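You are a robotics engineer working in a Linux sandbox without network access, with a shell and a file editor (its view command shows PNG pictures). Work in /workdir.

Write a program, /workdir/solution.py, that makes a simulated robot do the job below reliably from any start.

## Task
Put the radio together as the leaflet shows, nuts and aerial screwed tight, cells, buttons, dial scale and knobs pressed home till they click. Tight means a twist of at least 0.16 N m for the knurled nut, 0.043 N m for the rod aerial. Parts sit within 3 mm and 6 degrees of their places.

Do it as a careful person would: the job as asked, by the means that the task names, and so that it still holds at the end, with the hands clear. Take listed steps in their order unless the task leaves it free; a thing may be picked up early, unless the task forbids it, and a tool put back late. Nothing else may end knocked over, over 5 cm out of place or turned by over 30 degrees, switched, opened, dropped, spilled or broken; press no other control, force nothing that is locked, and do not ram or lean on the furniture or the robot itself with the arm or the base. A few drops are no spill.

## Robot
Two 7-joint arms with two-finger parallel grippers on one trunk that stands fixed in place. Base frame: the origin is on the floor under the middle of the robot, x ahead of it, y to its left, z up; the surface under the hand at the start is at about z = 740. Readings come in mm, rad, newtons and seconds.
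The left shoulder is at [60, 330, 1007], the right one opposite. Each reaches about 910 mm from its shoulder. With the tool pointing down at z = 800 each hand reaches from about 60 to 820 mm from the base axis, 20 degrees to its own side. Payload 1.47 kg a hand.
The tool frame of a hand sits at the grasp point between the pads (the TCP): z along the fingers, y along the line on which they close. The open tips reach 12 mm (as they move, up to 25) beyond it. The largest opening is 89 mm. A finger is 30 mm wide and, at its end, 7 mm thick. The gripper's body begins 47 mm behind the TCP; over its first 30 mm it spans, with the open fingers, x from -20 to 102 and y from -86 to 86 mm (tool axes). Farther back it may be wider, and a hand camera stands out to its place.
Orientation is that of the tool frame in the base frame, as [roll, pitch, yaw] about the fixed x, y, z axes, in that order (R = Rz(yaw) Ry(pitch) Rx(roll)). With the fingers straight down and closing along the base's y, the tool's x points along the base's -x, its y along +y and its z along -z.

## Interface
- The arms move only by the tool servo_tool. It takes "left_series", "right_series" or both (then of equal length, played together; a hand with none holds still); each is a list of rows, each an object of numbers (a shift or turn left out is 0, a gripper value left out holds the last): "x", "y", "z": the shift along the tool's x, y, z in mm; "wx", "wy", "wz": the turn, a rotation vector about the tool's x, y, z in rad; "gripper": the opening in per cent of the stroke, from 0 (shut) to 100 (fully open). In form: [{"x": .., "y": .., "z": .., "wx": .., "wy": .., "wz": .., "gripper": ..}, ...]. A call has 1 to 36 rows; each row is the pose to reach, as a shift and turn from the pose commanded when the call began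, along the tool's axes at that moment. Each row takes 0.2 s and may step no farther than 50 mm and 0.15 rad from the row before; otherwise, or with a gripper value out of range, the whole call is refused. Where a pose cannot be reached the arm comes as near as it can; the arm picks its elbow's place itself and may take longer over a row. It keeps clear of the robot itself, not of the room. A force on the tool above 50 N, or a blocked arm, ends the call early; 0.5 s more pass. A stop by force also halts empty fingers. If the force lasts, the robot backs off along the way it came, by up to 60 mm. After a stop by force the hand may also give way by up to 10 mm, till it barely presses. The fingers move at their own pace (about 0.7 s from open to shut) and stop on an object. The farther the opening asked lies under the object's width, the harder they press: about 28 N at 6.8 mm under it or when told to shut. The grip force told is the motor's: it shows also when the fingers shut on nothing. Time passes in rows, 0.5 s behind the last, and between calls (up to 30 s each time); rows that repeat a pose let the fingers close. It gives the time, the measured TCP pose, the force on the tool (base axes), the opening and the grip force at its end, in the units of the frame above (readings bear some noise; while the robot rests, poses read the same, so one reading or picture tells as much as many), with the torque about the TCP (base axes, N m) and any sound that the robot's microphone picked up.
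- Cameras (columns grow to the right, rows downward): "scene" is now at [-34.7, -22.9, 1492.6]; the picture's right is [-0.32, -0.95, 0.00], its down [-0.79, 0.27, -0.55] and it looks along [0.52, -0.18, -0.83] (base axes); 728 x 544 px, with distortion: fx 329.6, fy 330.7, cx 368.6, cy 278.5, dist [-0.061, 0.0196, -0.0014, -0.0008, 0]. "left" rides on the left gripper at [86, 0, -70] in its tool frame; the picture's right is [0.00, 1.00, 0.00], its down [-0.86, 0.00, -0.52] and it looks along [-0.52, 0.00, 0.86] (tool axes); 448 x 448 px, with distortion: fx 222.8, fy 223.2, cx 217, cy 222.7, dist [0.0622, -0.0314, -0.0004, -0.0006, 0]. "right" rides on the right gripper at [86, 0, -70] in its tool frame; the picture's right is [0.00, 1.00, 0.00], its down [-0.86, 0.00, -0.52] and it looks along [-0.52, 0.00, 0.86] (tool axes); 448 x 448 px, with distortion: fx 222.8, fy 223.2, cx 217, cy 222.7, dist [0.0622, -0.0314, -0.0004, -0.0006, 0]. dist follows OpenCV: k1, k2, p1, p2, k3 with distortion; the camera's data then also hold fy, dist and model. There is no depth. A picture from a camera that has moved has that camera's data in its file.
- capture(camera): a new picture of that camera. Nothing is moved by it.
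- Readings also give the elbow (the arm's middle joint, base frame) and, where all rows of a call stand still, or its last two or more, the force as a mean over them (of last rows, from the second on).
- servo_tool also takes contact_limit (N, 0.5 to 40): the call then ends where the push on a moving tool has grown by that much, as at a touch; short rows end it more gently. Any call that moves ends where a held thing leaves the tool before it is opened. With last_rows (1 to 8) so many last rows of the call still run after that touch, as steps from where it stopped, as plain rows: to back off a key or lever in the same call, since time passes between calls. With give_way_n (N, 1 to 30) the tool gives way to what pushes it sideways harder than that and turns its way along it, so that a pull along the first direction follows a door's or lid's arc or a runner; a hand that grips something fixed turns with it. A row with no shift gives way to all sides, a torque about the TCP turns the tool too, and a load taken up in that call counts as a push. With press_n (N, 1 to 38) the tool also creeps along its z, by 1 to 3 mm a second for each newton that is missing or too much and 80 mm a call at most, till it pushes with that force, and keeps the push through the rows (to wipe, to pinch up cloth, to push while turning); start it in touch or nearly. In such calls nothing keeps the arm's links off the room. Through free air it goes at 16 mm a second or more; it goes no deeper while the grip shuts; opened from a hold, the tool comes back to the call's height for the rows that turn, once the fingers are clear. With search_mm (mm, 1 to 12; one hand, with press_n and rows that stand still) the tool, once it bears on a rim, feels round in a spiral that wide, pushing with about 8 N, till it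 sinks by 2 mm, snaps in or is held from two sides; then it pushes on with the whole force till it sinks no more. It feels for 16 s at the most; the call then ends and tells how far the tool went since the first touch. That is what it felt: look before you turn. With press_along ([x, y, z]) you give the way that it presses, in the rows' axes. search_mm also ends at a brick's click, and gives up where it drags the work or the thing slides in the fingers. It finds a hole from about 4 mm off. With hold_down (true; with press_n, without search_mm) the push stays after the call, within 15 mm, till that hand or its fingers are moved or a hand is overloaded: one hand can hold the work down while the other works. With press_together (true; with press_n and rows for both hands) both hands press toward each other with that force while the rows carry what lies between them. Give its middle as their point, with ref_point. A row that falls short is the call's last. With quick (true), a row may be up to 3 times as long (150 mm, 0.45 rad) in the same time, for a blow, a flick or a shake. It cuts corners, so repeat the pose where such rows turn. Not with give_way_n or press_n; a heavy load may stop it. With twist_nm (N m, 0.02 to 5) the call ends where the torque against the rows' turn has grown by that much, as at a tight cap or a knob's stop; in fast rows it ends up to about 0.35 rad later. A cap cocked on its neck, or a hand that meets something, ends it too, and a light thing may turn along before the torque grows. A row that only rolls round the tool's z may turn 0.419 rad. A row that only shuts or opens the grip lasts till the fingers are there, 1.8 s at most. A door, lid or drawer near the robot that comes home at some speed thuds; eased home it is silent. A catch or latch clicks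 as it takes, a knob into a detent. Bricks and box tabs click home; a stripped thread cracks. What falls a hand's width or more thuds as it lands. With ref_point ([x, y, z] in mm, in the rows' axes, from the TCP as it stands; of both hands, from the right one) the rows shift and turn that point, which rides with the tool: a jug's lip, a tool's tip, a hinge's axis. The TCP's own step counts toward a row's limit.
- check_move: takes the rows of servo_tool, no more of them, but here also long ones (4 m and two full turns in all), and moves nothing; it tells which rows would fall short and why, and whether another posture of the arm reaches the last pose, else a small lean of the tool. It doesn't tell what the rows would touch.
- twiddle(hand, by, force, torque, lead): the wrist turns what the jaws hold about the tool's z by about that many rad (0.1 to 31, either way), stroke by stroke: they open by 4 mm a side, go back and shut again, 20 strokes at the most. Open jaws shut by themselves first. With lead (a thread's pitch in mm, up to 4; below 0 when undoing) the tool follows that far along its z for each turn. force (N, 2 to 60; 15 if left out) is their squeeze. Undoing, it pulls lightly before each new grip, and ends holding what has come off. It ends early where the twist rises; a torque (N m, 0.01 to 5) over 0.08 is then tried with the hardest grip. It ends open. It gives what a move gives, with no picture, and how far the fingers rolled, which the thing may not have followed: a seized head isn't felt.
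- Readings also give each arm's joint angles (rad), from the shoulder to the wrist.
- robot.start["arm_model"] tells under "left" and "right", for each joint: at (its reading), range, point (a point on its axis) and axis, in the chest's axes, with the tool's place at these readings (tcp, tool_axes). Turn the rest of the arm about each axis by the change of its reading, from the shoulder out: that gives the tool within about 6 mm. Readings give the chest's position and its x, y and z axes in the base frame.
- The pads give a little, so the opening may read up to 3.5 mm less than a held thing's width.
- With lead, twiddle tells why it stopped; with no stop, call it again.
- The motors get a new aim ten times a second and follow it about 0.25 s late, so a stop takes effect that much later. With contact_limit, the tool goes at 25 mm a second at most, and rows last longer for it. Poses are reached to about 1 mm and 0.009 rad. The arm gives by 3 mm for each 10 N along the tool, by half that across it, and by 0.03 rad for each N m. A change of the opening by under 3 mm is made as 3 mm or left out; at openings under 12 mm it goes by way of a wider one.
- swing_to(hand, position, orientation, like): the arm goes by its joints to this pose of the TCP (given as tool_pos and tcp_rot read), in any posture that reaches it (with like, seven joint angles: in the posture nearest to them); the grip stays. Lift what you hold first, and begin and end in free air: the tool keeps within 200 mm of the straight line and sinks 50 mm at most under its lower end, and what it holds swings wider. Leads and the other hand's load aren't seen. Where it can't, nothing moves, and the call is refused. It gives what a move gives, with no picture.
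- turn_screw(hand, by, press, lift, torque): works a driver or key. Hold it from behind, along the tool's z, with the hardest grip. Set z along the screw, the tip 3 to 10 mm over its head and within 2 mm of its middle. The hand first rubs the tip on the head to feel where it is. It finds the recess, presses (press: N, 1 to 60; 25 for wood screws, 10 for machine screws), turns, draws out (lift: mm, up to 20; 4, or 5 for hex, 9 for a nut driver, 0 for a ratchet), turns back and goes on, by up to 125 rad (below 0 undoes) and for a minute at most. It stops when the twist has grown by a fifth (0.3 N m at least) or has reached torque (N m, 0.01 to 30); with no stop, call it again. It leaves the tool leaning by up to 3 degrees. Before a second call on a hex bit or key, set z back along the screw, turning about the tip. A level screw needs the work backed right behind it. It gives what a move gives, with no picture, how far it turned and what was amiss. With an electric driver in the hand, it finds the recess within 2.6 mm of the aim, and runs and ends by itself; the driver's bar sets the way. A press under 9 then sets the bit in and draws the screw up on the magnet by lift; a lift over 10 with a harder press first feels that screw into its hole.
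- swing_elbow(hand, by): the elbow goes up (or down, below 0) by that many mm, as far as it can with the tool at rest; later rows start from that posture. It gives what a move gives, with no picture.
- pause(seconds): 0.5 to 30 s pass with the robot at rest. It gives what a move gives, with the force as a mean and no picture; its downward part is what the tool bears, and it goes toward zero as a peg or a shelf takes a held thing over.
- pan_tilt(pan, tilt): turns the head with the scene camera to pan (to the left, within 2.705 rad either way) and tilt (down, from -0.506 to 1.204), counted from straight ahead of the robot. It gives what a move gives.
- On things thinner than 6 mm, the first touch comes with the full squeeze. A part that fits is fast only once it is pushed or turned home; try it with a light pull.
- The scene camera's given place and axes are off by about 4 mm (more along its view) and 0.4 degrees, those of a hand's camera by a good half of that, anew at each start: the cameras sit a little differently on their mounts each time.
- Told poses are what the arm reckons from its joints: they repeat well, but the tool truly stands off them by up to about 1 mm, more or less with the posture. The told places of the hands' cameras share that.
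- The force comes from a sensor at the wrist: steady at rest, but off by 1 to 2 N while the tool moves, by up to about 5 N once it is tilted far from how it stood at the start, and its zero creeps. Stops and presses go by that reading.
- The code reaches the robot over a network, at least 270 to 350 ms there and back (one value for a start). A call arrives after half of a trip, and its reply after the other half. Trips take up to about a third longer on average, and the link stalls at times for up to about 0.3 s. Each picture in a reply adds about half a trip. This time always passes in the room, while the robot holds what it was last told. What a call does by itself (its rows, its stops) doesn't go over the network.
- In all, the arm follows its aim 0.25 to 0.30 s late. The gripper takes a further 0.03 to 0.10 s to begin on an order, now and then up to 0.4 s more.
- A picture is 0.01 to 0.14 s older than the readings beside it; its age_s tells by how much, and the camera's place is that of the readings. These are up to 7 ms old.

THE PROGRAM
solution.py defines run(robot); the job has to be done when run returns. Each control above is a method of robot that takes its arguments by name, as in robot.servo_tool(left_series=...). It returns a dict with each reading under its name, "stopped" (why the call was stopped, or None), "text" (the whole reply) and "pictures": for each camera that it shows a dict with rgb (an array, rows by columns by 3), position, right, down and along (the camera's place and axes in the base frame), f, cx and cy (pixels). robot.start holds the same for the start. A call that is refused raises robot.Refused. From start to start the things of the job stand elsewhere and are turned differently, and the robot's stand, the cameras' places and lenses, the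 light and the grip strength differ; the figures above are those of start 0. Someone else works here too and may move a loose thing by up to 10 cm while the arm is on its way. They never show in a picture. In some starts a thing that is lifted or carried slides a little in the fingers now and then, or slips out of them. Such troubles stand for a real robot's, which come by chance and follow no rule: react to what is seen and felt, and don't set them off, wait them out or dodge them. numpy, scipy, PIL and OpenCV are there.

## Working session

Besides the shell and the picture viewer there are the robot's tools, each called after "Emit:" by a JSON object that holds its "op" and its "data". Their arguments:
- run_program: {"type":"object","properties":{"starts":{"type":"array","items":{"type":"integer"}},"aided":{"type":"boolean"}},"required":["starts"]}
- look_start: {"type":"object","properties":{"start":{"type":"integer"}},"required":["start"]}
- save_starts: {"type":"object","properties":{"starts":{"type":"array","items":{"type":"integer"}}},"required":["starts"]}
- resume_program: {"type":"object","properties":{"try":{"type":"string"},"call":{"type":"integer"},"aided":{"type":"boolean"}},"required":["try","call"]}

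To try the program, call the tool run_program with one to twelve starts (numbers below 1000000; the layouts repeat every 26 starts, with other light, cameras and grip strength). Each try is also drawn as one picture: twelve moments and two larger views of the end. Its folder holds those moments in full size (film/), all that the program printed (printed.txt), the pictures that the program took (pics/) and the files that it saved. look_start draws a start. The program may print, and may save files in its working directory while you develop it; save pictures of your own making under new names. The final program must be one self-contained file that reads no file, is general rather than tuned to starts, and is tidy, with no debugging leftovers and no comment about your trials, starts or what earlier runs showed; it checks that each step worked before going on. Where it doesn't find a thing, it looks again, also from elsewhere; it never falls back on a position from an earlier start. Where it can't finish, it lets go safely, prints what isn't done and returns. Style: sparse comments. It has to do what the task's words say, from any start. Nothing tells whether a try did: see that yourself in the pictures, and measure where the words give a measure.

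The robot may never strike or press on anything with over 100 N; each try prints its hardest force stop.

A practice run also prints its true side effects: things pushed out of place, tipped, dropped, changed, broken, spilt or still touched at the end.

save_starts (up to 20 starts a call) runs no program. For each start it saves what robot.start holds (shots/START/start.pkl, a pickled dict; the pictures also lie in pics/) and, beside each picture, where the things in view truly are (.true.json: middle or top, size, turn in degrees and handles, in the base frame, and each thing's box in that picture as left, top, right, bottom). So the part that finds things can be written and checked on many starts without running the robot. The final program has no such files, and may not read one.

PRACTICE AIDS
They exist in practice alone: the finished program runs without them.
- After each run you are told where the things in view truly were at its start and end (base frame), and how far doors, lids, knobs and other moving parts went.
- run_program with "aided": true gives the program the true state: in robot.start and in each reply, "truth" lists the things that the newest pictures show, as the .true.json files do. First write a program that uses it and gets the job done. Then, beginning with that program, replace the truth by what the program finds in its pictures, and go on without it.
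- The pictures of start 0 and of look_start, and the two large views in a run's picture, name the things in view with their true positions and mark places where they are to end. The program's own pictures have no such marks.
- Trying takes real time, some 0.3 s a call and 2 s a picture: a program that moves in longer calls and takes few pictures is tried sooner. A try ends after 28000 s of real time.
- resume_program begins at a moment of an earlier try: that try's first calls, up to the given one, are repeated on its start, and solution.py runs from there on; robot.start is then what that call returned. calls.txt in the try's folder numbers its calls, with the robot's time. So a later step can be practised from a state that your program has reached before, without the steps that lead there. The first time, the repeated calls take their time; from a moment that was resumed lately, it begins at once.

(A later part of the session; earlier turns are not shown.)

```bash
cd /workdir && cat src/60_world.py src/70_hand.py
```

```text
# ---------------------------------------------------------------- what lies where

LARGE = ['tray', 'leaflet', 'cabinet', 'panel', 'chassis', 'handle']
SMALL = ['cell', 'cell', 'cell', 'rod', 'speaker', 'amplifier', 'tuner', 'dial scale', 'nut', 'nut',
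         'red button', 'blue button', 'yellow button', 'tuning knob', 'volume knob', 'transformer', 'aerial']
GOOD = 0.35


def around(point, radius):
    return lambda points: np.linalg.norm((points - point)[..., :2], axis=-1) < radius


def levelled(T, height=TABLE):
    return pose((*T[:2, 3], height)) @ turn(Z, heading(T[:3, 0]))


def unspun(thing):
    """A round part's pose, spun about its axis so that its y axis is level."""
    R = thing.pose[:3, :3]
    if thing.kind in ROLLERS or thing.kind in ROUND:
        axis = R[:, 0 if thing.kind in ROLLERS else 2]
        y = unit(np.cross(Z, axis) + 1e-6 * R[:, 1])
        R = np.c_[axis, y, np.cross(axis, y)] if thing.kind in ROLLERS else np.c_[np.cross(y, axis), y, axis]
    return pose(thing.pose[:3, 3], rot(rotvec(R)))


def right_way(thing, views, others, before):
    """The thing as found, or its look-alike the other way round or up where the pictures speak for that."""
    kind = thing.kind
    if kind == 'dial scale':
        ways = [thing.pose @ S for S in spins(Z, 2)] + [upside_down(thing) @ S for S in spins(Z, 2)]
        ways = sorted(ways, key=lambda T: (-round(T[2, 2]), -redness(kind, T, views)))
        close = [view for view in views if np.linalg.norm(view.pose[:3, 3] - thing.middle) < 230]
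        thing.pose = ways[2] if redness(kind, ways[0], close) < -0.1 else ways[0]
    elif kind in TWO_WAY:
        flipped = settle(Thing(kind, thing.pose @ turn(Z, 180), thing.shape), views, others, 0.03 * (abs(thing.pose[2, :3]).max() < 0.9999))
        if kind in TELLS and abs(facing(thing, views)) > 0.03:
            return thing if facing(thing, views) > 0 else flipped
        return max((thing, flipped), key=lambda find: find.quality if before is None else find.pose[:3, 0] @ before[:3, 0])
    elif kind in CAPS and bore_down(thing, views) < 0:
        thing.pose = upside_down(thing)
    elif kind == 'nut':
        flipped = settle(Thing(kind, upside_down(thing)), views, others, 0.1 * (abs(thing.pose[2, :3]).max() < 0.9999))
        return max((thing, flipped), key=lambda find: find.quality * sum(len(view.visible_edges(find.shape, find.pose, others)) for view in views))
    return thing


class World:
    def __init__(self):
        self.things, self.doubt = [Thing(kind) for kind in LARGE + SMALL], 0
        self.table = np.array([600, -290])

    def first(self, kind):
        return next(thing for thing in self.things if thing.kind == kind)

    def besides(self, *these):
        return [thing for thing in self.things if thing not in these and thing.pose is not None]

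    def radio(self):
        return [thing for thing in self.besides() if thing.mounted]

    def from_edge(self, points):
        """How far inside the table's outline points are."""
        return (TABLE_SIZE / 2 - np.abs(points[..., :2] - self.table)).min(-1)

    def measure_table(self, views):
        """Places the table by the near and left edges of its colour."""
        points = np.concatenate([view.table_points(np.argwhere((view.background['table'] > 15) & (view.fingers == 0))[::3, ::-1]) for view in views])
        (xs, across), (ys, along) = (np.unique(cells, return_counts=True) for cells in np.unique((points[:, :2] / 6).round(), axis=0).T)
        self.table = 6 * np.array([xs[across > 50].min(), ys[along > 40].max()]) + TABLE_SIZE / 2 * (1, -1)

    def move_radio(self, base, T):
        change = T @ inv(base.pose)
        for thing in self.radio():
            thing.pose = change @ thing.pose

    def close_up(self):
        """From here on the chassis stands for itself with the cabinet on, and what is inside is out of sight."""
        for thing in self.besides(self.first('chassis')):
            thing.pose = None if thing.mounted else thing.pose
        self.first('chassis').shape = shape_of('case')

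    def decks(self, kind):
        """The things on which a part of this kind may lie, each with the height of its top."""
        return [(thing, thing.pose[2, 3] + DECKS[thing.kind]) for thing in self.besides()
                if thing.kind in DECKS and thing.kind != kind and kind not in FLAT]

    def levels(self, kind):
        """The heights at which a part may rest: on the table, on a deck or on what stands on the chassis."""
        return [TABLE, *(top for _, top in self.decks(kind))] * 4 + [TABLE + height for height in (24, 37, 51, 64, 80, 92, 110) if self.radio()]

    def ground(self, points, kind, below=np.inf):
        height = np.full(np.shape(points)[:-1], TABLE)
        for deck, top in self.decks(kind):
            if top < below:
                height = np.maximum(height, top * (np.abs(apply(inv(deck.pose), points)[..., :2]) < deck.shape.high[:2]).all(-1))
        return height

    def laid_flat(self, thing):
        """The nearest pose in which one of the thing's axes is plumb and it lies on the ground if it nearly does."""
        T = unspun(thing)
        axis = T[:3, np.abs(T[2, :3]).argmax()]
        flat = Thing(thing.kind, pose(thing.middle, align(axis, Z * np.sign(axis[2])) @ T[:3, :3]) @ pose(-thing.shape.middle))
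        height = lowest(flat) - self.ground(thing.middle, thing.kind, thing.middle[2])
        return shifted(flat.pose, -Z * height * (height < 4))

    def find(self, thing, views, inside=lambda points: True, least=GOOD / 2, enough=GOOD + 0.1):
        """Searches the free pixels for a thing, and moves it to the best find if that is good enough."""
        best, others, tray = Thing(thing.kind), self.besides(thing), self.first('tray')
        home = tray.pose @ HOMES[thing.kind] if tray.pose is not None and thing.kind in HOMES else None
        hints = [T for T in (thing.pose, home, thing.seat) if T is not None and inside(T[:3, 3])]
        for count, keep, lean in ((1500, 6, 0), (4000, 10, 0.5), (4000, 10, 0.15)):
            if best.quality < enough:
                found = search(thing.kind, views, self, inside, others, () if lean else hints, count, keep, lean * (thing.kind not in FLAT))
                found = [find for find in found if find.quality > best.quality + lean / 10 and (thing.kind not in BOARDS or find.pose[2, 2] > -0.7)]
                best = found[0] if found else best
        if best.pose is None:
            return False
        if thing.kind not in FLAT and not racked(best):
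            flat = settle(Thing(thing.kind, self.laid_flat(best)), views, others)
            if flat.quality > best.quality - (0.1 if gap(flat.pose, unspun(best))[1] < (20 if thing.kind in CAPS else 6) else 0.03):
                flat.pose, best = self.laid_flat(flat), flat
        best = right_way(best, views, others, thing.pose)
        if best.quality >= least:
            thing.pose, thing.quality = shifted(unspun(best), Z * max(0, TABLE - lowest(best))), best.quality
        return best.quality >= least

    def discover(self, things, views):
        """Finds things in turn; each good find is kept out of the later searches."""
        for thing in things:
            if not self.find(thing, views):
                thing.pose, thing.quality = None, 0
            elif thing.quality > GOOD or thing.kind in LARGE:
                for view in views:
                    view.cover([thing], afresh=False)

    def room(self, points, thing):
        """How far points, seen from above, lie from the table's edge and from all but one thing."""
        flat = points * (1, 1, 0)
        gaps = [other.shape.distance(apply(inv(other.pose), flat + Z * (lowest(other) + 3))) for other in self.besides(thing)]
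        return np.min([self.from_edge(points), *gaps], axis=0)

    def clearance(self, points, things, limit=30.0):
        """How far points stay from the table, the walls and things, up to the limit."""
        low, high = points.min(0), points.max(0)
        walls = self.table + TABLE_SIZE / 2 * (1, -1)
        least = min(limit, low[2] - TABLE, low[1] - walls[1], walls[0] - high[0])
        for thing in things:
            shape, middle = thing.shape, thing.middle
            if np.linalg.norm(middle - np.clip(middle, low, high)) < shape.radius + least:
                local = apply(inv(thing.pose), points)
                local = local[(np.abs(local - shape.middle) < shape.high - shape.middle + max(least, 0)).all(1)]
                if len(local):
                    least = min(least, shape.distance(local[::len(local) // 4000 + 1]).min())
        return least


# ---------------------------------------------------------------- hands

Hold = collections.namedtuple('Hold', 'cost hand tool part width opening')


def upward(tool):
    """The way out of a grip that is closest to straight up."""
    return unit(Z - tool[:3, 1] * tool[2, 1])


class Hand(Arm):
    """An arm that knows the table: it keeps clear of things, looks at them and carries them."""

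    def __init__(self, robot, side, world):
        self.world, self.held, self.grip, self.held_width, self.other = world, None, None, 0, None
        self.clicks, self.tare, self.askew = 0, np.zeros(3), False
        super().__init__(robot, side)
        self.park = tool_pose((300, 430, 1060), 20) if side == 'left' else tool_pose((330, -640, 1060), -30)

    def read(self, reply):
        super().read(reply)
        self.clicks += any(sound in str(reply.get('heard')) for sound in ('snap', 'click'))
        if self.held:
            self.held.pose = self.tool @ self.grip
        return reply

    def body(self):
        return [Thing('hand', self.tool, shape) for shape in (fingers(round(max(self.width, 0))), WRIST)]

    def surroundings(self, *without):
        return self.world.besides(self.held, *without) + (self.other.body() if self.other.held else [])

    def clearance(self, poses, opening=None, ignore=(), limit=30.0):
        shapes = fingers(round(max(self.width, 0) if opening is None else opening)), WRIST
        points = [shape.face for shape in shapes] + [shape.corners for shape in shapes]
        if self.held and opening is None:
            points += [apply(self.grip, self.held.shape.face[:800]), apply(self.grip, self.held.shape.corners)]
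        points, things = np.concatenate(points).astype(np.float32), self.surroundings(*ignore)
        for T in poses:
            limit = self.world.clearance(apply(T, points), things, limit)
            if limit < -1:
                break
        return limit

    def check_load(self, reply):
        if self.held and (self.width < self.held_width - max(1.0, min(4, self.held_width / 2)) or 'left the' in str(reply['stopped'])):
            self.call('pause', seconds=0.8)
            kind, self.held_width, self.askew = self.held.kind, self.width, self.width > 1
            self.held = self.held if self.askew else None
            raise Trouble(f'the {kind} has {"turned in" if self.askew else "slipped out of"} the {self.side} hand')

    def check(self, reply):
        """Whether a free move got to its end; raises where it met something or the load is gone."""
        self.check_load(reply)
        if reply['stopped'] and 'left the' not in reply['stopped']:
            raise Trouble(f'the {self.side} hand was stopped: {reply["stopped"]}')
        return not reply['stopped']

    def glide(self, *targets, step=30, opening=None):
        poses = [T for A, B in zip((self.aim, *targets), targets) for T in between(A, B, step, 0.12)]
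        if not self.check(self.servo(poses, opening)):
            self.check(self.servo(between(self.aim, targets[-1], step, 0.12), opening))

    def creep(self, target):
        """A short move, with the arm's lag made up for."""
        if gap(self.aim, target)[0] > 12:
            raise Trouble('the place has moved away under the hand')
        self.glide(target, step=3)
        miss = step_between(self.tool, target) * (1, 1, 0, 0, 0, 0)
        if np.linalg.norm(miss) > 0.55:
            self.glide(nudged(self.aim, 0.8 * miss))

    def open_to(self, opening):
        if abs(self.width - opening) > 1.5:
            self.servo([self.aim], opening)

    def posture(self, target):
        """Joint angles for a pose, near the present ones where that strains the arm no more than need be."""
        (fresh, fresh_strain), (near, near_strain) = self.solve(target), self.solve(target, self.joints)
        if np.isinf(min(fresh_strain[0], near_strain[0])):
            raise Trouble(f'the {self.side} hand cannot reach {target[:3, 3].round()}')
        return near[0] if near_strain[0] < fresh_strain[0] + 0.5 else fresh[0]

    def raised(self, T, joints, height):
        """The pose lifted to a height and drawn in as far as reach asks, with its joint angles."""
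        if T[2, 3] >= height:
            return T, joints
        inward = unit((self.shoulder - T[:3, 3]) * (1, 1, 0))
        poses = [shifted(T, Z * (height - T[2, 3]) + inward * d) for d in (0, 15, 30, 50, 80, 120)]
        angles, strain = self.solve(poses, joints)
        best = np.argmin(strain + 0.1 * np.arange(len(poses)))
        return poses[best], angles[best]

    def go(self, target):
        """Moves to a pose in free air, over whatever stands in the way."""
        goal = self.posture(target)
        if not self.other.held and np.linalg.norm(self.other.tool[:3, 3] - target[:3, 3]) < 500 and target is not self.park:
            self.other.rest()
        margin = min(12, self.clearance([self.tool, target]) - 1.5)
        if np.abs(goal - self.joints).max() < 0.5 and self.clearance(between(self.tool, target)) > margin:
            return self.glide(target)
        for height in range(870, 1100, 30):
            (A, start), (B, end) = self.raised(self.tool, self.joints, height), self.raised(target, goal, height)
            angles = np.linspace(start, end, 3 + int(np.abs(end - start).max() * 5 + gap(A, B)[0] / 25))
            path = self.forward(angles)[0]
            if self.clearance(path) > 22 and self.clearance(between(self.tool, A, 15) + between(B, target, 15)) > margin:
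                break
        if A is not self.tool:
            self.glide(A, step=40)
        half = len(path) // 2
        try:
            if np.linalg.norm(path[half, :3, 3] - (A + B)[:3, 3] / 2) > 110:
                self.check(self.swing(path[half], angles[half]))
                path = path[half:]
            self.check(self.swing(B, end))
        except Refusal:
            self.glide(*path[1:-1], B)
        if B is not target:
            self.glide(target)

    def rest(self):
        if gap(self.tool, self.park)[0] > 20:
            self.go(self.park)

    def look(self, target=None):
        if target is not None:
            self.go(target)
        view = View(self, self.robot.capture(camera=self.side)['pictures'][self.side])
        self.tool = view.tool
        if self.held:
            self.held.pose = self.tool @ self.grip
        return view

    def viewpoints(self, point, distance, pitches, ignore):
        """Reachable poses with the point in the clear half of the picture, the handiest first, each with its line of sight."""
        poses = [tool_pose(point, a, p) @ pose(-MOUNT[:3, 3] - distance * unit(np.array([-0.38, 0, 1]))) for p in pitches for a in range(0, 360, 30)]
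        angles, strain = self.solve(poses)
        cost = strain + 0.08 * np.abs(angles - self.joints).max(1)
        for k in np.argsort(cost)[:np.isfinite(cost).sum()]:
            eye = (poses[k] @ MOUNT)[:3, 3]
            blocked = any(thing.shape.hides(apply(inv(thing.pose), [point]), apply(inv(thing.pose), eye))[0] for thing in self.world.besides(*ignore))
            if not blocked and self.clearance([poses[k]]) > 15:
                yield poses[k], unit(eye - point)

    def look_round(self, point, distance, count, ignore, pitches=(0, 25, 50)):
        """Yields a growing list of pictures of a point, each from another side."""
        views, sights = [], []
        for _ in range(count):
            options = self.viewpoints(point, distance, pitches, ignore)
            target, sight = next(((T, s) for T, s in options if all(s @ other < 0.91 for other in sights)), (None, Z))
            if target is not None or not views:
                views.append(self.look(target))
                sights.append(sight)
                yield views

    def best_hold(self, offers, near=None, suits=None):
        """The best of (cost, tool pose, part pose, width) that is in reach and has room for the fingers, or None."""
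        if not offers:
            return None
        angles, strain = self.solve([offer[1] for offer in offers])
        costs = strain + self.world.doubt * RANDOM.random(len(offers)) + [offer[0] + (0 if near is None else min(gap(near, offer[1])[1], 40) / 50) for offer in offers]
        best, least = None, np.inf
        for k in np.argsort(costs)[:80]:
            if costs[k] >= least:
                break
            _, tool, part, width = offers[k]
            if suits and not suits(inv(tool) @ part, width):
                continue
            for play in (18, 10, 6):
                opening = min(width + play, STROKE)
                way = [shifted(tool, upward(tool) * d) for d in (6, 18, 40)]
                room = min(self.clearance(way, opening, limit=3), 2.5 * self.clearance([tool], opening, limit=3))
                cost = costs[k] + (18 - play) / 12 + (3 - room) / 2 + 8 * (room < 0.5)
                if room > -2 and cost < least and np.isfinite(self.solve(way[-1], angles[k])[1][0]):
                    best, least = Hold(cost, self, tool, part, width, opening), cost
                if room > 2.5:
                    break
        return best

    def touch(self, target, force, step=5.0):
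        """Moves slowly in a straight line till a touch; returns how far short of the target it ended.

        A stop that leaves no force on the tool counts only once the hand gets no farther."""
        way, self.tare, short = unit(target[:3, 3] - self.aim[:3, 3]), self.force, np.inf
        while True:
            reply = self.servo(between(self.aim, target, step), contact_limit=force)
            self.check_load(reply)
            before, short = short, (target[:3, 3] - self.tool[:3, 3]) @ way
            if not reply['stopped'] or short < 2.5 or short > before - 1.5 or (self.tare - self.force) @ way > 1.5:
                return short

    def close_on(self, thing, hold):
        """Shuts the fingers, which centre and square the part between them."""
        self.servo([self.aim] * 2, 0)
        if not -3.5 < self.width - hold.width < 2.5:
            raise Trouble(f'the fingers found {self.width} mm, not the {thing.kind}')
        grip = inv(hold.tool) @ hold.part
        miss = step_between(np.eye(4), inv(self.tool) @ hold.tool) * (1, 0, 1, 0, 1, 0)
        self.held, self.grip, self.held_width = thing, nudged(np.eye(4), miss) @ grip, self.width
        thing.pose = self.tool @ self.grip

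    def lift(self):
        """Lifts what the fingers have closed on, after a light pull where it might be fast to the radio."""
        start, up, thing = self.aim, upward(self.aim), self.held
        if self.world.ground(thing.middle, thing.kind) > ALOFT:
            self.glide(shifted(start, up * 4))
            print('  pull', self.tare[2] - self.force[2])  # dev
            if self.tare[2] - self.force[2] > (3.7 if thing.kind in ('cabinet', 'panel') else 2.4):
                self.glide(start)
                self.let_go(self.width + 5)
                self.glide(shifted(start, up * 50))
                raise Stuck(f'the {thing.kind} is fast to the radio')
        self.glide(*(shifted(start, up * height) for height in (4, 12, 40)))

    def let_go(self, opening):
        self.held, self.askew = None, False
        self.servo([self.aim] * 2, opening)
```

```bash
cd /workdir && cat src/80_steps.py; sed -n 1,230p src/90_job.py
```

```text
# ---------------------------------------------------------------- the leaflet

def spins(axis, count):
    return [turn(axis, 360 * k / count) for k in range(count)]


def holding(tip, width, azimuths=(0, 180), pitches=(0,)):
    """Tool poses in a part's frame that put the fingertips at a point."""
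    return [tool_pose(tip, a, p) @ pose((0, 0, -fingertip(width))) for a in azimuths for p in pitches]


SYMMETRY = {'transformer': [A @ B for A in spins(Z, 2) for B in (np.eye(4), pose(21.8 * Z) @ turn(X, 180))],
            'handle': spins(Z, 2), 'speaker': spins(Z, 4), 'cell': spins(X, 36),
            'rod': [A @ B for A in spins(Z, 2) for B in spins(X, 36)], **{kind: spins(Z, 24) for kind in ROUND}}
DIAMETERS = {'red button': 16, 'yellow button': 16, 'blue button': 16, 'volume knob': 22, 'tuning knob': 28}
# Parts that are large enough for both hands at once: lying the wrong way, they are turned in the air.
PASSED = ('speaker', *BOARDS, 'handle', 'dial scale', 'aerial')

# Where a part can be pinched to move it about: the middle, the closing axis, the width and how deep the tips may go.
PINCHES = {
    'transformer': [((0, 0, 13), Y, 13, 7), ((0, 0, 13), X, 24, 7)],
    'speaker': [((0, 0, 17), turn(Z, a)[:3, 0], 26.2, 3.7) for a in (0, 22, 45, 67)] + [((0, -19, 1.3), X, 58, 7)],
    'amplifier': [((0, 0, 30), X, 44, 7)], 'tuner': [((0, 0, 24), X, 56, 7)],
    'cell': [((0, 0, 0), Y, 25.2, 7), ((0, 0, 0), X, 49.6, 7)], 'rod': [((0, 0, 0), Y, 12.8, 2.4), ((39, 0, 0), Y, 10, 2.4)],
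    'cabinet': [((x, s * 44.15, 80), Y, 3.7, 10) for s in SIDES for x in (0, -30, 30)] + [((s * 87.15, 0, 78), X, 3.7, 12) for s in SIDES],
    'panel': [((0, -28, 15.5), Y, 23.3, 5), ((0, -28, 15.5), X, 73.3, 5)],
    'handle': [((0, 0, 34), Y, 15.6, 7), ((68, 0, 2), Y, 16.2, 7), ((70, 0, 2), Z, 4, 6.5)],
    'nut': [((0, 0, 8.5), Y, 22, 5)], 'dial scale': [((0, 0, 1.75), X, 68, 3), ((0, 0, 1.75), Y, 18, 3)], 'aerial': [((0, 0, 27), Y, 9, 6)],
    **{kind: [((0, 0, 7), Y, width, 5.5)] for kind, width in DIAMETERS.items()}}


class Step:
    """A part's place on the chassis or the panel, how it is held on the way there and how it is made fast.

    The part first meets the radio at the height 'entry' over its seat; the hand lets go 'short' of the seat.
    A part that hides the radio from the camera is first held 'back' by so much."""

    def __init__(self, kind, base, seat, width, holds, entry, finish='set', short=0, turns=(np.eye(4),), play=5, back=0):
        self.kind, self.base, self.seat, self.width, self.holds = kind, base, seat, width, holds
        self.entry, self.finish, self.short, self.turns, self.play, self.back = entry, finish, short, turns, play, back
        self.thing, self.turned, self.urged, self.done = None, 0, False, False


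def leaflet_steps():
    speaker = pose((-38, -35.35, 40)) @ turn(X, -90)
    cap = lambda kind, x, y, z, entry: Step(kind, 'panel', pose((x, y, z)), DIAMETERS[kind], holding((0, 3 * np.sign(y), 5), DIAMETERS[kind], (90, 270)), entry, 'press', 3, play=3.5)
    return [
        Step('transformer', 'chassis', pose((-42, 1, 11)), 13, holding((-4, 0, 14.5), 13, (0,)), 4, play=4),
        Step('speaker', 'chassis', speaker, 58, [inv(speaker) @ T for T in holding((-38, -34, 46), 58, (90, 270))], 31),
        Step('amplifier', 'chassis', pose((38, -3, 11)), 1.6, holding((0, 0, 54), 1.6), 26.5, play=7),
        Step('tuner', 'chassis', pose((40, -28, 11)), 1.6, holding((0, 0, 44), 1.6), 26.5, play=6),
        *(Step('cell', 'chassis', pose((x, 25, 23.6)), 25.2, holding((-x / 10, 0, -3), 25.2, {-53: (0,), 0: (0, 180), 53: (180,)}[x], (0, -9)), 51, 'press', 10, [turn(X, -14)], 4) for x in CELL_XS),
        Step('rod', 'chassis', pose((0, 25, 56.6)), 12.8, holding((0, 0, -2.4), 12.8), 9),
        Step('cabinet', 'chassis', pose((0, 0, 6)), 3.7, [T for s in SIDES for T in holding((0, s * 44.15, 72), 3.7, pitches=(0, 15, 30))], 107),
        Step('panel', 'chassis', pose((0, 0, 88.8)), 23.3, holding((0, -28, 10.7), 23.3), 19, back=75),
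        Step('handle', 'panel', pose((0, 0, 9.2)), 15.6, holding((0, 0, 28), 15.6), 15),
        *(Step('nut', 'panel', pose((x, 0, 12.9)), 22, holding((0, 0, 5.5), 22, (0,)), 11.3, 'screw', 6, spins(Z, 12)) for x in STUD_XS),
        *(cap(kind, x, 29, 10.2, 6.3) for kind, x in zip(CAPS, STEM_XS)),
        Step('dial scale', 'panel', pose((0, -28, 19.3)), 68, holding((0, 0, -0.5), 68, (90, 270)), 4, 'press', 2.5),
        cap('volume knob', -60, -28, 10, 10), cap('tuning knob', 60, -28, 10, 10),
        Step('aerial', 'panel', pose((44, 29, 11.3)), 9, holding((0, 0, 50), 9, (0,)), 7.7, 'screw', 5, spins(Z, 12))]


def leaning(tool):
    """Degrees by which a tool's fingers are off the plumb line."""
    return np.arccos(np.clip(-tool[2, 2], -1, 1)) / DEG


def grounded(thing, R):
    """The pose with these axes that puts a part's middle over the origin and its lowest point level with it."""
    return pose(-R @ thing.shape.middle * (1, 1, 0) - Z * (thing.shape.corners @ R[2]).min(), R)


def ways_down(thing, grip):
    """The ways to set a held part down, best upright, each with its cost, the part's pose when let go and its pose at rest."""
    tool, ways = inv(grip), []
    y, tips = tool[:3, 1], apply(tool, box(-15.2, 15.2, -9, 9, 20, 24.5))
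    for up, lean in itertools.product(UPS[thing.kind], (0, -10, 10, -20, 20)):
        if abs(up @ y) < 0.45:
            rest = align(up, Z)
            R = align(rest @ rot(y * lean * DEG) @ unit(up - y * (up @ y)), Z) @ rest
            if -30 <= np.arctan2(R[2] @ tool[:3, 0], -R[2] @ tool[:3, 2]) / DEG <= 55:
                T = grounded(thing, R)
                drop = max(0, -apply(T, tips)[:, 2].min() + 0.5)
                cost = (1 - up[2]) * (0.2 if thing.kind in PASSED else 6) + abs(lean) / 12 + drop / 3
                ways.append((cost, shifted(T, Z * drop), grounded(thing, rest)))
    return sorted(ways, key=lambda way: way[0])


def loose_offers(thing):
    """Ways to pick a part up as it lies, with the fingers' low corner just over the ground or, for a thin part, on it."""
    offers, ground = [], lowest(thing)
    for S, (middle, axis, width, depth), sign in itertools.product(SYMMETRY.get(thing.kind, [np.eye(4)]), PINCHES[thing.kind], SIDES):
        part = thing.pose @ S
        middle, y = apply(part, middle), sign * part[:3, :3] @ axis
        if abs(y[2]) > 0.45 or sign < 0 and thing.kind in ROUND or thing.kind in ROLLERS and axis is X and part[2, 2] < 0.99:
            continue
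        down, thin = unit(y * y[2] - Z), middle[2] < ground + 3
        for degrees, shift in [(0, 0), (0, 9), (0, -9)] + ([] if thin else [(20, 0), (35, 0), (50, 0), (-25, 0)]):
            R, pitch = np.c_[np.cross(y, down), y, down] @ rot(Y * degrees * DEG), abs(degrees) * DEG
            height = middle[2] - ground - (-0.8 if thin else 1.4) - abs(y[2]) * (width / 2 + 7)
            inside = min(depth, height / (np.cos(pitch) + np.sin(pitch)))
            aside = np.sign(degrees) * max(0, 15.2 - (height - inside * np.cos(pitch)) / np.sin(pitch)) if pitch else shift
            tool = pose(middle, R) @ pose((aside, 0, inside - fingertip(width)))
            ways = ways_down(thing, inv(tool) @ part) if inside > 0.5 else []
            if ways:
                lever = np.linalg.norm((middle - thing.middle)[:2])
                offers.append((ways[0][0] + pitch + abs(shift) / 12 + 3 * abs(y[2]) + max(0, 4 - inside) / 2 + lever / 25, tool, part, width))
    return offers


def meetings(step, seatings, grip, width):
    """The ways in which the right hand can join the left on a part: the cost, the hold and the part's symmetric turn."""
    left = apply(inv(grip), np.r_[WRIST.face, fingers(round(width + 16)).face[::2], fingers(round(width)).face[::2]])
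    right = WRIST, fingers(round(step.width)), fingers(round(step.width + 18))
    return [(cost, hold, S) for cost, hold in seatings for S in SYMMETRY.get(step.kind, [np.eye(4)])[::1 + 2 * (step.kind in ROUND)]
            if all(shape.distance(apply(inv(S @ hold), left)).min() > 4 for shape in right)]


# ---------------------------------------------------------------- the job

SURVEY = {'right': [((460, -160, 990), 0), ((530, -160, 970), 31), ((680, -400, 970), 31), ((460, -400, 990), 0), ((460, -640, 990), 0), ((550, -640, 970), 31),
                    ((620, -520, 980), 5), ((620, -260, 980), 5)],
          'left': [((460, 200, 990), 0), ((570, 200, 970), 31), ((680, -20, 970), 31), ((460, -20, 990), 0)]}
ASIDES = ((-75, 0, -25), (-70, 0, -70), (0, 70, -40), (0, -70, -40), (-50, 0, -110), (0, 0, -60))
FLANKS = ((-45, 85, -10), (-45, -85, -10), (-45, 60, -50), (-45, -60, -50), (0, 70, -40), (0, -70, -40))
PROBES = ((0, 0), (1.2, 0), (-1.2, 0), (0, 1), (0, -1), (2.4, 0), (-2.4, 0), (1.2, 1.2), (-1.2, -1.2), (1.2, -1.2), (-1.2, 1.2))
TELLING = ('speaker', 'cabinet', 'panel', 'handle', 'dial scale')
LEEWAY = {'amplifier': 9, 'tuner': 9, 'dial scale': 2}
THREADS = {'nut': (1.0, 0.16), 'aerial': (0.8, 0.043)}
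PRESS_SPOTS = {'speaker': (-38, -34), 'cabinet': (0, -44), 'panel': (0, -28)}
ATTEMPTS = 12
HEIGHTS = {'chassis': TABLE, 'panel': TABLE + 88.8}


class Job:
    def __init__(self, robot):
        self.robot, self.world, self.steps = robot, World(), leaflet_steps()
        self.left, self.right = Hand(robot, 'left', self.world), Hand(robot, 'right', self.world)
        self.left.other, self.right.other = self.hands = self.right, self.left

    # ---- looking

    def overview(self):
        views = []
        for hand in self.hands:
            sway = RANDOM.uniform(-1, 1, 3) * (0, 90, 0) * (self.world.doubt > 0)
            targets = [tool_pose(point + sway, 0, pitch) for point, pitch in SURVEY[hand.side]]
            views += [hand.look(T) for T, strain in zip(targets, hand.solve(targets)[1]) if np.isfinite(strain)]
        return views

    def survey(self):
        world = self.world
        views = self.overview()
        world.measure_table(views)
        for view in views:
            view.cover([])
        world.discover(world.things[:len(LARGE)], views)
        marks = [thing for thing in world.besides() if thing.kind in ('chassis', 'cabinet', 'panel', 'tray')]
        for thing in marks:
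            thing.pose = levelled(thing.pose)
        for hand in self.hands:
            fit(marks, [view for view in views if view.arm is hand], (), (4, 3, 2, 1.5, 1.2), (3, 3, 0.01, 1e-4, 1e-4, 0.03), True)
            print(hand.side, step_between(np.eye(4), hand.mount) * [1, 1, 1, 1e3, 1e3, 1e3])  # dev
        for view in views:
            view.cover(world.besides())
        world.discover(world.things[len(LARGE):], views)
        print('survey', ' | '.join(f'{t.kind} {t.quality:.2f} ' + ('' if t.pose is None else str(t.middle.round().astype(int).tolist())) for t in world.things))  # dev

    def calibrate(self):
        """Finds how the right camera sits on its mount, from all round the chassis."""
        chassis = self.world.first('chassis')
        *_, views = self.right.look_round(chassis.middle - 30 * Z, 215, 4, [chassis], (0,))
        ways = [settle(Thing('chassis', chassis.pose @ S), views, self.world.besides(chassis)) for S in spins(Z, 2)]
        print('ways', [round(way.quality, 2) for way in ways])  # dev
        chassis.pose = max(ways, key=lambda way: way.quality).pose
        quality = fit([chassis], views, self.world.besides(chassis), (5, 4, 3, 2, 1.5, 1.5, 1.2, 1.2), (4, 4, 0.01, 1e-4, 1e-4, 0.03), True, 0.25)
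        print('calibrate', len(views), quality, step_between(np.eye(4), self.right.mount) * [1, 1, 1, 1e3, 1e3, 1e3], chassis.pose[:3, 3], heading(chassis.pose[:3, 0]))  # dev
        chassis.mounted, chassis.quality = True, GOOD

    def locate(self, thing, views, radius=40, point=None):
        """Whether the pictures show the thing within a radius of where it was, if need be on top of the radio."""
        point = thing.middle if point is None else point
        decks = [deck for deck, _ in self.world.decks(thing.kind) if deck.kind != 'tray']
        near = [deck for deck in decks if np.linalg.norm((deck.middle - point)[:2]) < radius + deck.shape.radius]
        for bare in ([], near) if near else ([],):
            for view in views:
                view.cover(self.world.besides(thing, *bare))
            if self.world.find(thing, views, around(point, radius + thing.shape.radius), GOOD + 0.05 * bool(bare), 0.7):
                print('  locate', thing.kind, True, round(thing.quality, 2), thing.middle, 'moved', thing.middle - point, 'tilt', round(leaning(thing.pose @ pose(R=DOWN)), 1), 'BARE' * bool(bare))  # dev
                return True
        print('  locate', thing.kind, False)  # dev
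        return False

    def look_near(self, thing, point, radius=150):
        """Whether the thing is seen near a point, from one side or another."""
        point = np.r_[point[:2], self.world.ground(point, thing.kind) + 10]
        hand = self.right if point[1] < 0 else self.left
        return any(self.locate(thing, views, radius, point) for views in hand.look_round(point, 260, 3, self.world.besides()))

    def hunt(self, thing):
        """Looks for a thing near where it was, then all over the table, then behind the large things."""
        if thing.pose is not None and self.look_near(thing, thing.middle):
            return
        views = self.overview()
        thing.pose = None
        for view in views:
            view.cover(self.world.besides())
        self.world.discover([thing], views)
        if thing.pose is not None and (thing.quality > GOOD or self.look_near(thing, thing.middle)):
            return
        thing.pose = None
        if not any(self.look_near(thing, other.middle, 220) for other in self.world.besides() if other.kind in ('chassis', 'cabinet', 'tray')):
            raise Trouble(f'the {thing.kind} is nowhere to be seen')

    def sight_radio(self, base, views):
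        """Fits the chassis or the panel, and moves all that is mounted along with it."""
        before, others, height = base.pose, self.world.besides(base), HEIGHTS[base.kind]

        def attempt(T):
            for _ in range(3):
                self.world.move_radio(base, levelled(T, height))
                seen = Thing(base.kind, base.pose, base.shape)
                quality = fit([seen], views, others, (5, 4, 3, 2, 1.5, 1.2), (3, 3, 0.3, 0.003, 0.003, 0.03), sway=0.05)[0]
                T = seen.pose
                if np.abs(apply(T, base.shape.corners) - apply(base.pose, base.shape.corners)).max() < 2:
                    break
            return quality, T

        quality, T = attempt(before)
        for count, reach, swivel, enough in ((5, 8, 0.08, max(0.42, 0.8 * base.quality)), (24, 60, 0.5, 0.42 * (not base.quality))):
            if quality < enough:
                for view in views:
                    view.cover([thing for thing in others if not thing.mounted])
                spread = np.array([reach, reach, 0, 0, 0, swivel])
                starts = climb(base.shape, scatter(np.tile(levelled(before, height), (count, 1, 1)), base.shape, spread), views, 0.7 * spread, 10, 30, 500)
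                quality, T = max([(quality + 0.02, T), *map(attempt, starts)], key=lambda find: find[0])
                print('  radio searched', round(quality, 2))  # dev
        base.quality = quality * (quality > 0.33)
        self.world.move_radio(base, T if base.quality else before)
        print('  radio', round(quality, 2), (step_between(before, base.pose) * [1, 1, 1, 1e3, 1e3, 1e3])[[0, 1, 2, 5]])  # dev
        if not base.quality:
            raise Trouble('the radio is not where it was')

    def sight_load(self, hand, view):
        """Measures how the part sits in the fingers: as it was taken, slid down or, where its shape can tell, any other way."""
        thing, others, y = hand.held, self.world.besides(hand.held), view.tool[:3, 1]
        sight, down = thing.middle - view.pose[:3, 3], -upward(view.tool)

        def attempt(T, along, freedom, windows=(3, 2, 1.5, 1.2)):
            seen = Thing(thing.kind, T)
            return fit([seen], [view], others, windows, freedom, sway=0.02, axes=np.c_[np.cross(y, along), y, along])[0], seen.pose

        quality, T = attempt(thing.pose, unit(sight - y * (sight @ y)), (0.15, 0.15, 0.02, 0.002, 0.001, 0.002))
        note = f'kept {quality:.2f}'  # dev
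        if thing.kind not in BOARDS:
            slid, U = max((attempt(shifted(thing.pose, down * by), down, (0.03, 0.15, 2, 0.002, 0.001, 0.002)) for by in (2.5, 5, 8, 11)), key=lambda find: find[0])
            if slid > quality + 0.1 and gap(U, thing.pose)[0] > 2.2:
                quality, T = slid, U
                note += f' SLID {quality:.2f}'  # dev
            free, U = attempt(T, down, (2, 0.3, 3, 0.01, 0.1, 0.01), (8, 6, 5, 4, 3, 2, 1.5, 1.2))
            if free > quality + (0.03 if thing.kind in TELLING else 0.3):
                quality, T = free, U
                note += f' free {quality:.2f}'  # dev
        print('  load', note, step_between(hand.grip @ pose(thing.shape.middle), inv(view.tool) @ T @ pose(thing.shape.middle)) * [1, 1, 1, 1e3, 1e3, 1e3])  # dev
        thing.pose, hand.grip = T, inv(view.tool) @ T

    # ---- picking up

    def seatings(self, step):
        """For each of a step's holds that the right hand can use at the radio: its cost and the best turn of the part."""
        base, options = self.world.first('chassis').pose @ pose(Z * (HEIGHTS[step.base] - TABLE)), list(itertools.product(step.holds, step.turns))
        cost = sum(self.right.solve([base @ pose(Z * height) @ step.seat @ S @ hold for hold, S in options])[1] for height in (0, step.entry + 60)) / 2
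        cost = cost.reshape(len(step.holds), -1)
        radio = [thing for thing in self.world.things if thing.mounted or thing is step.thing]
        room = [self.right.clearance([base @ step.seat @ step.turns[row.argmin()] @ hold], step.width, radio, 5) for hold, row in zip(step.holds, cost)]
        return [(row.min() + leaning(step.seat @ hold) / 15 + 5 - max(free, -5), hold) for hold, row, free in zip(step.holds, cost, room) if np.isfinite(row.min())]

    def first_hold(self, step, T, seatings, near=None):
        """The best hold on a part lying at T from which it gets to its seat without being put down, or None."""
        parts = [T @ S for S in SYMMETRY.get(step.kind, [np.eye(4)])]
        offers = [(cost + leaning(part @ hold) / 15, part @ hold, part, step.width) for cost, hold in seatings for part in parts if leaning(part @ hold) < 40]
        if offers or step.kind not in PASSED:
            return self.right.best_hold(offers, near)
        return self.left.best_hold(loose_offers(Thing(step.kind, T)), near, functools.partial(meetings, step, seatings))

    def look_over(self, hand, thing, tool, way):
        """Pictures of a thing from the side and from where the fingers come at it, and how far off that is."""
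        over = max(40, ((apply(thing.pose, thing.shape.corners) - apply(tool, Z * 24)) @ way).max() + 22)
        hover = shifted(tool, way * over) @ pose((-5, 0, -8))
        edge_on = thing.kind in BOARDS and abs(tool[:3, 1] @ thing.pose[:3, 1]) > 0.7
        asides = [hover @ pose(offset) for offset in (FLANKS if edge_on else ASIDES)]
        asides = [T for T, strain in zip(asides, hand.solve(asides)[1]) if np.isfinite(strain) and hand.clearance([T]) > 12]
        return [hand.look(T) for T in (*asides[:1 + edge_on], hover)], over

    def grasp(self, thing, plan):
        """Closes on the thing with the hold that the plan gives once it has been seen from close by; returns the hand, or None if there is no hold."""
        hold = plan(None)
        for _ in range(4):
            if hold is None:
                return None
            hand, tool = hold.hand, hold.tool
            hand.open_to(max(hold.opening, 30))
            views, over = self.look_over(hand, thing, tool, upward(tool))
            if not self.locate(thing, views):
                if not self.locate(thing, views[-1:], 120):
                    self.hunt(thing)
                hold = plan(None)
                continue
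            hold = plan(tool)
            if hold and hold.hand is hand and gap(hold.tool, tool)[0] < 25 and gap(hold.tool, tool)[1] < 25:
                break
        else:
            raise Trouble(f'the {thing.kind} does not stay in sight')
        above = shifted(hold.tool, upward(hold.tool) * (over - 12))
        hand.glide(above, opening=hold.opening)
        try:
            if hand.touch(hold.tool, 5) > 2.5:
                raise Trouble(f'the fingers met something over the {thing.kind}')
            hand.close_on(thing, hold)
        except Trouble:
            hand.open_to(hold.opening)
            hand.glide(above)
            raise
        return hand

    def loose_hold(self, thing, near=None):
        offers = loose_offers(thing)
        return min(filter(None, (hand.best_hold(offers, near) for hand in self.hands)), key=lambda hold: hold.cost, default=None)

    def fetch(self, step):
        """Carries a part that cannot be taken as it lies to a free spot where it can; returns whether a hand got at it."""
        thing = step.thing
        print('  fetch', thing.kind)  # dev
        hand = self.grasp(thing, lambda near: self.loose_hold(thing, near))
        if hand:
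            hand.lift()
            self.set_down(hand)
        return bool(hand)

    def clear_way(self, thing):
        """Moves one of the loose parts away that lie around a thing."""
        steps = [step for step in self.steps if step.thing in self.world.besides(thing) and not step.thing.mounted]
        gaps = [step.thing.shape.distance(apply(inv(step.thing.pose) @ thing.pose, thing.shape.corners)).min() for step in steps]
        if not any(self.fetch(steps[k]) for k in np.argsort(gaps) if gaps[k] < 50):
            raise Trouble(f'no hand can get at the {thing.kind}')

    def make_room(self, step):
        """Moves a part out of the way early where the finished radio would box it in."""
```

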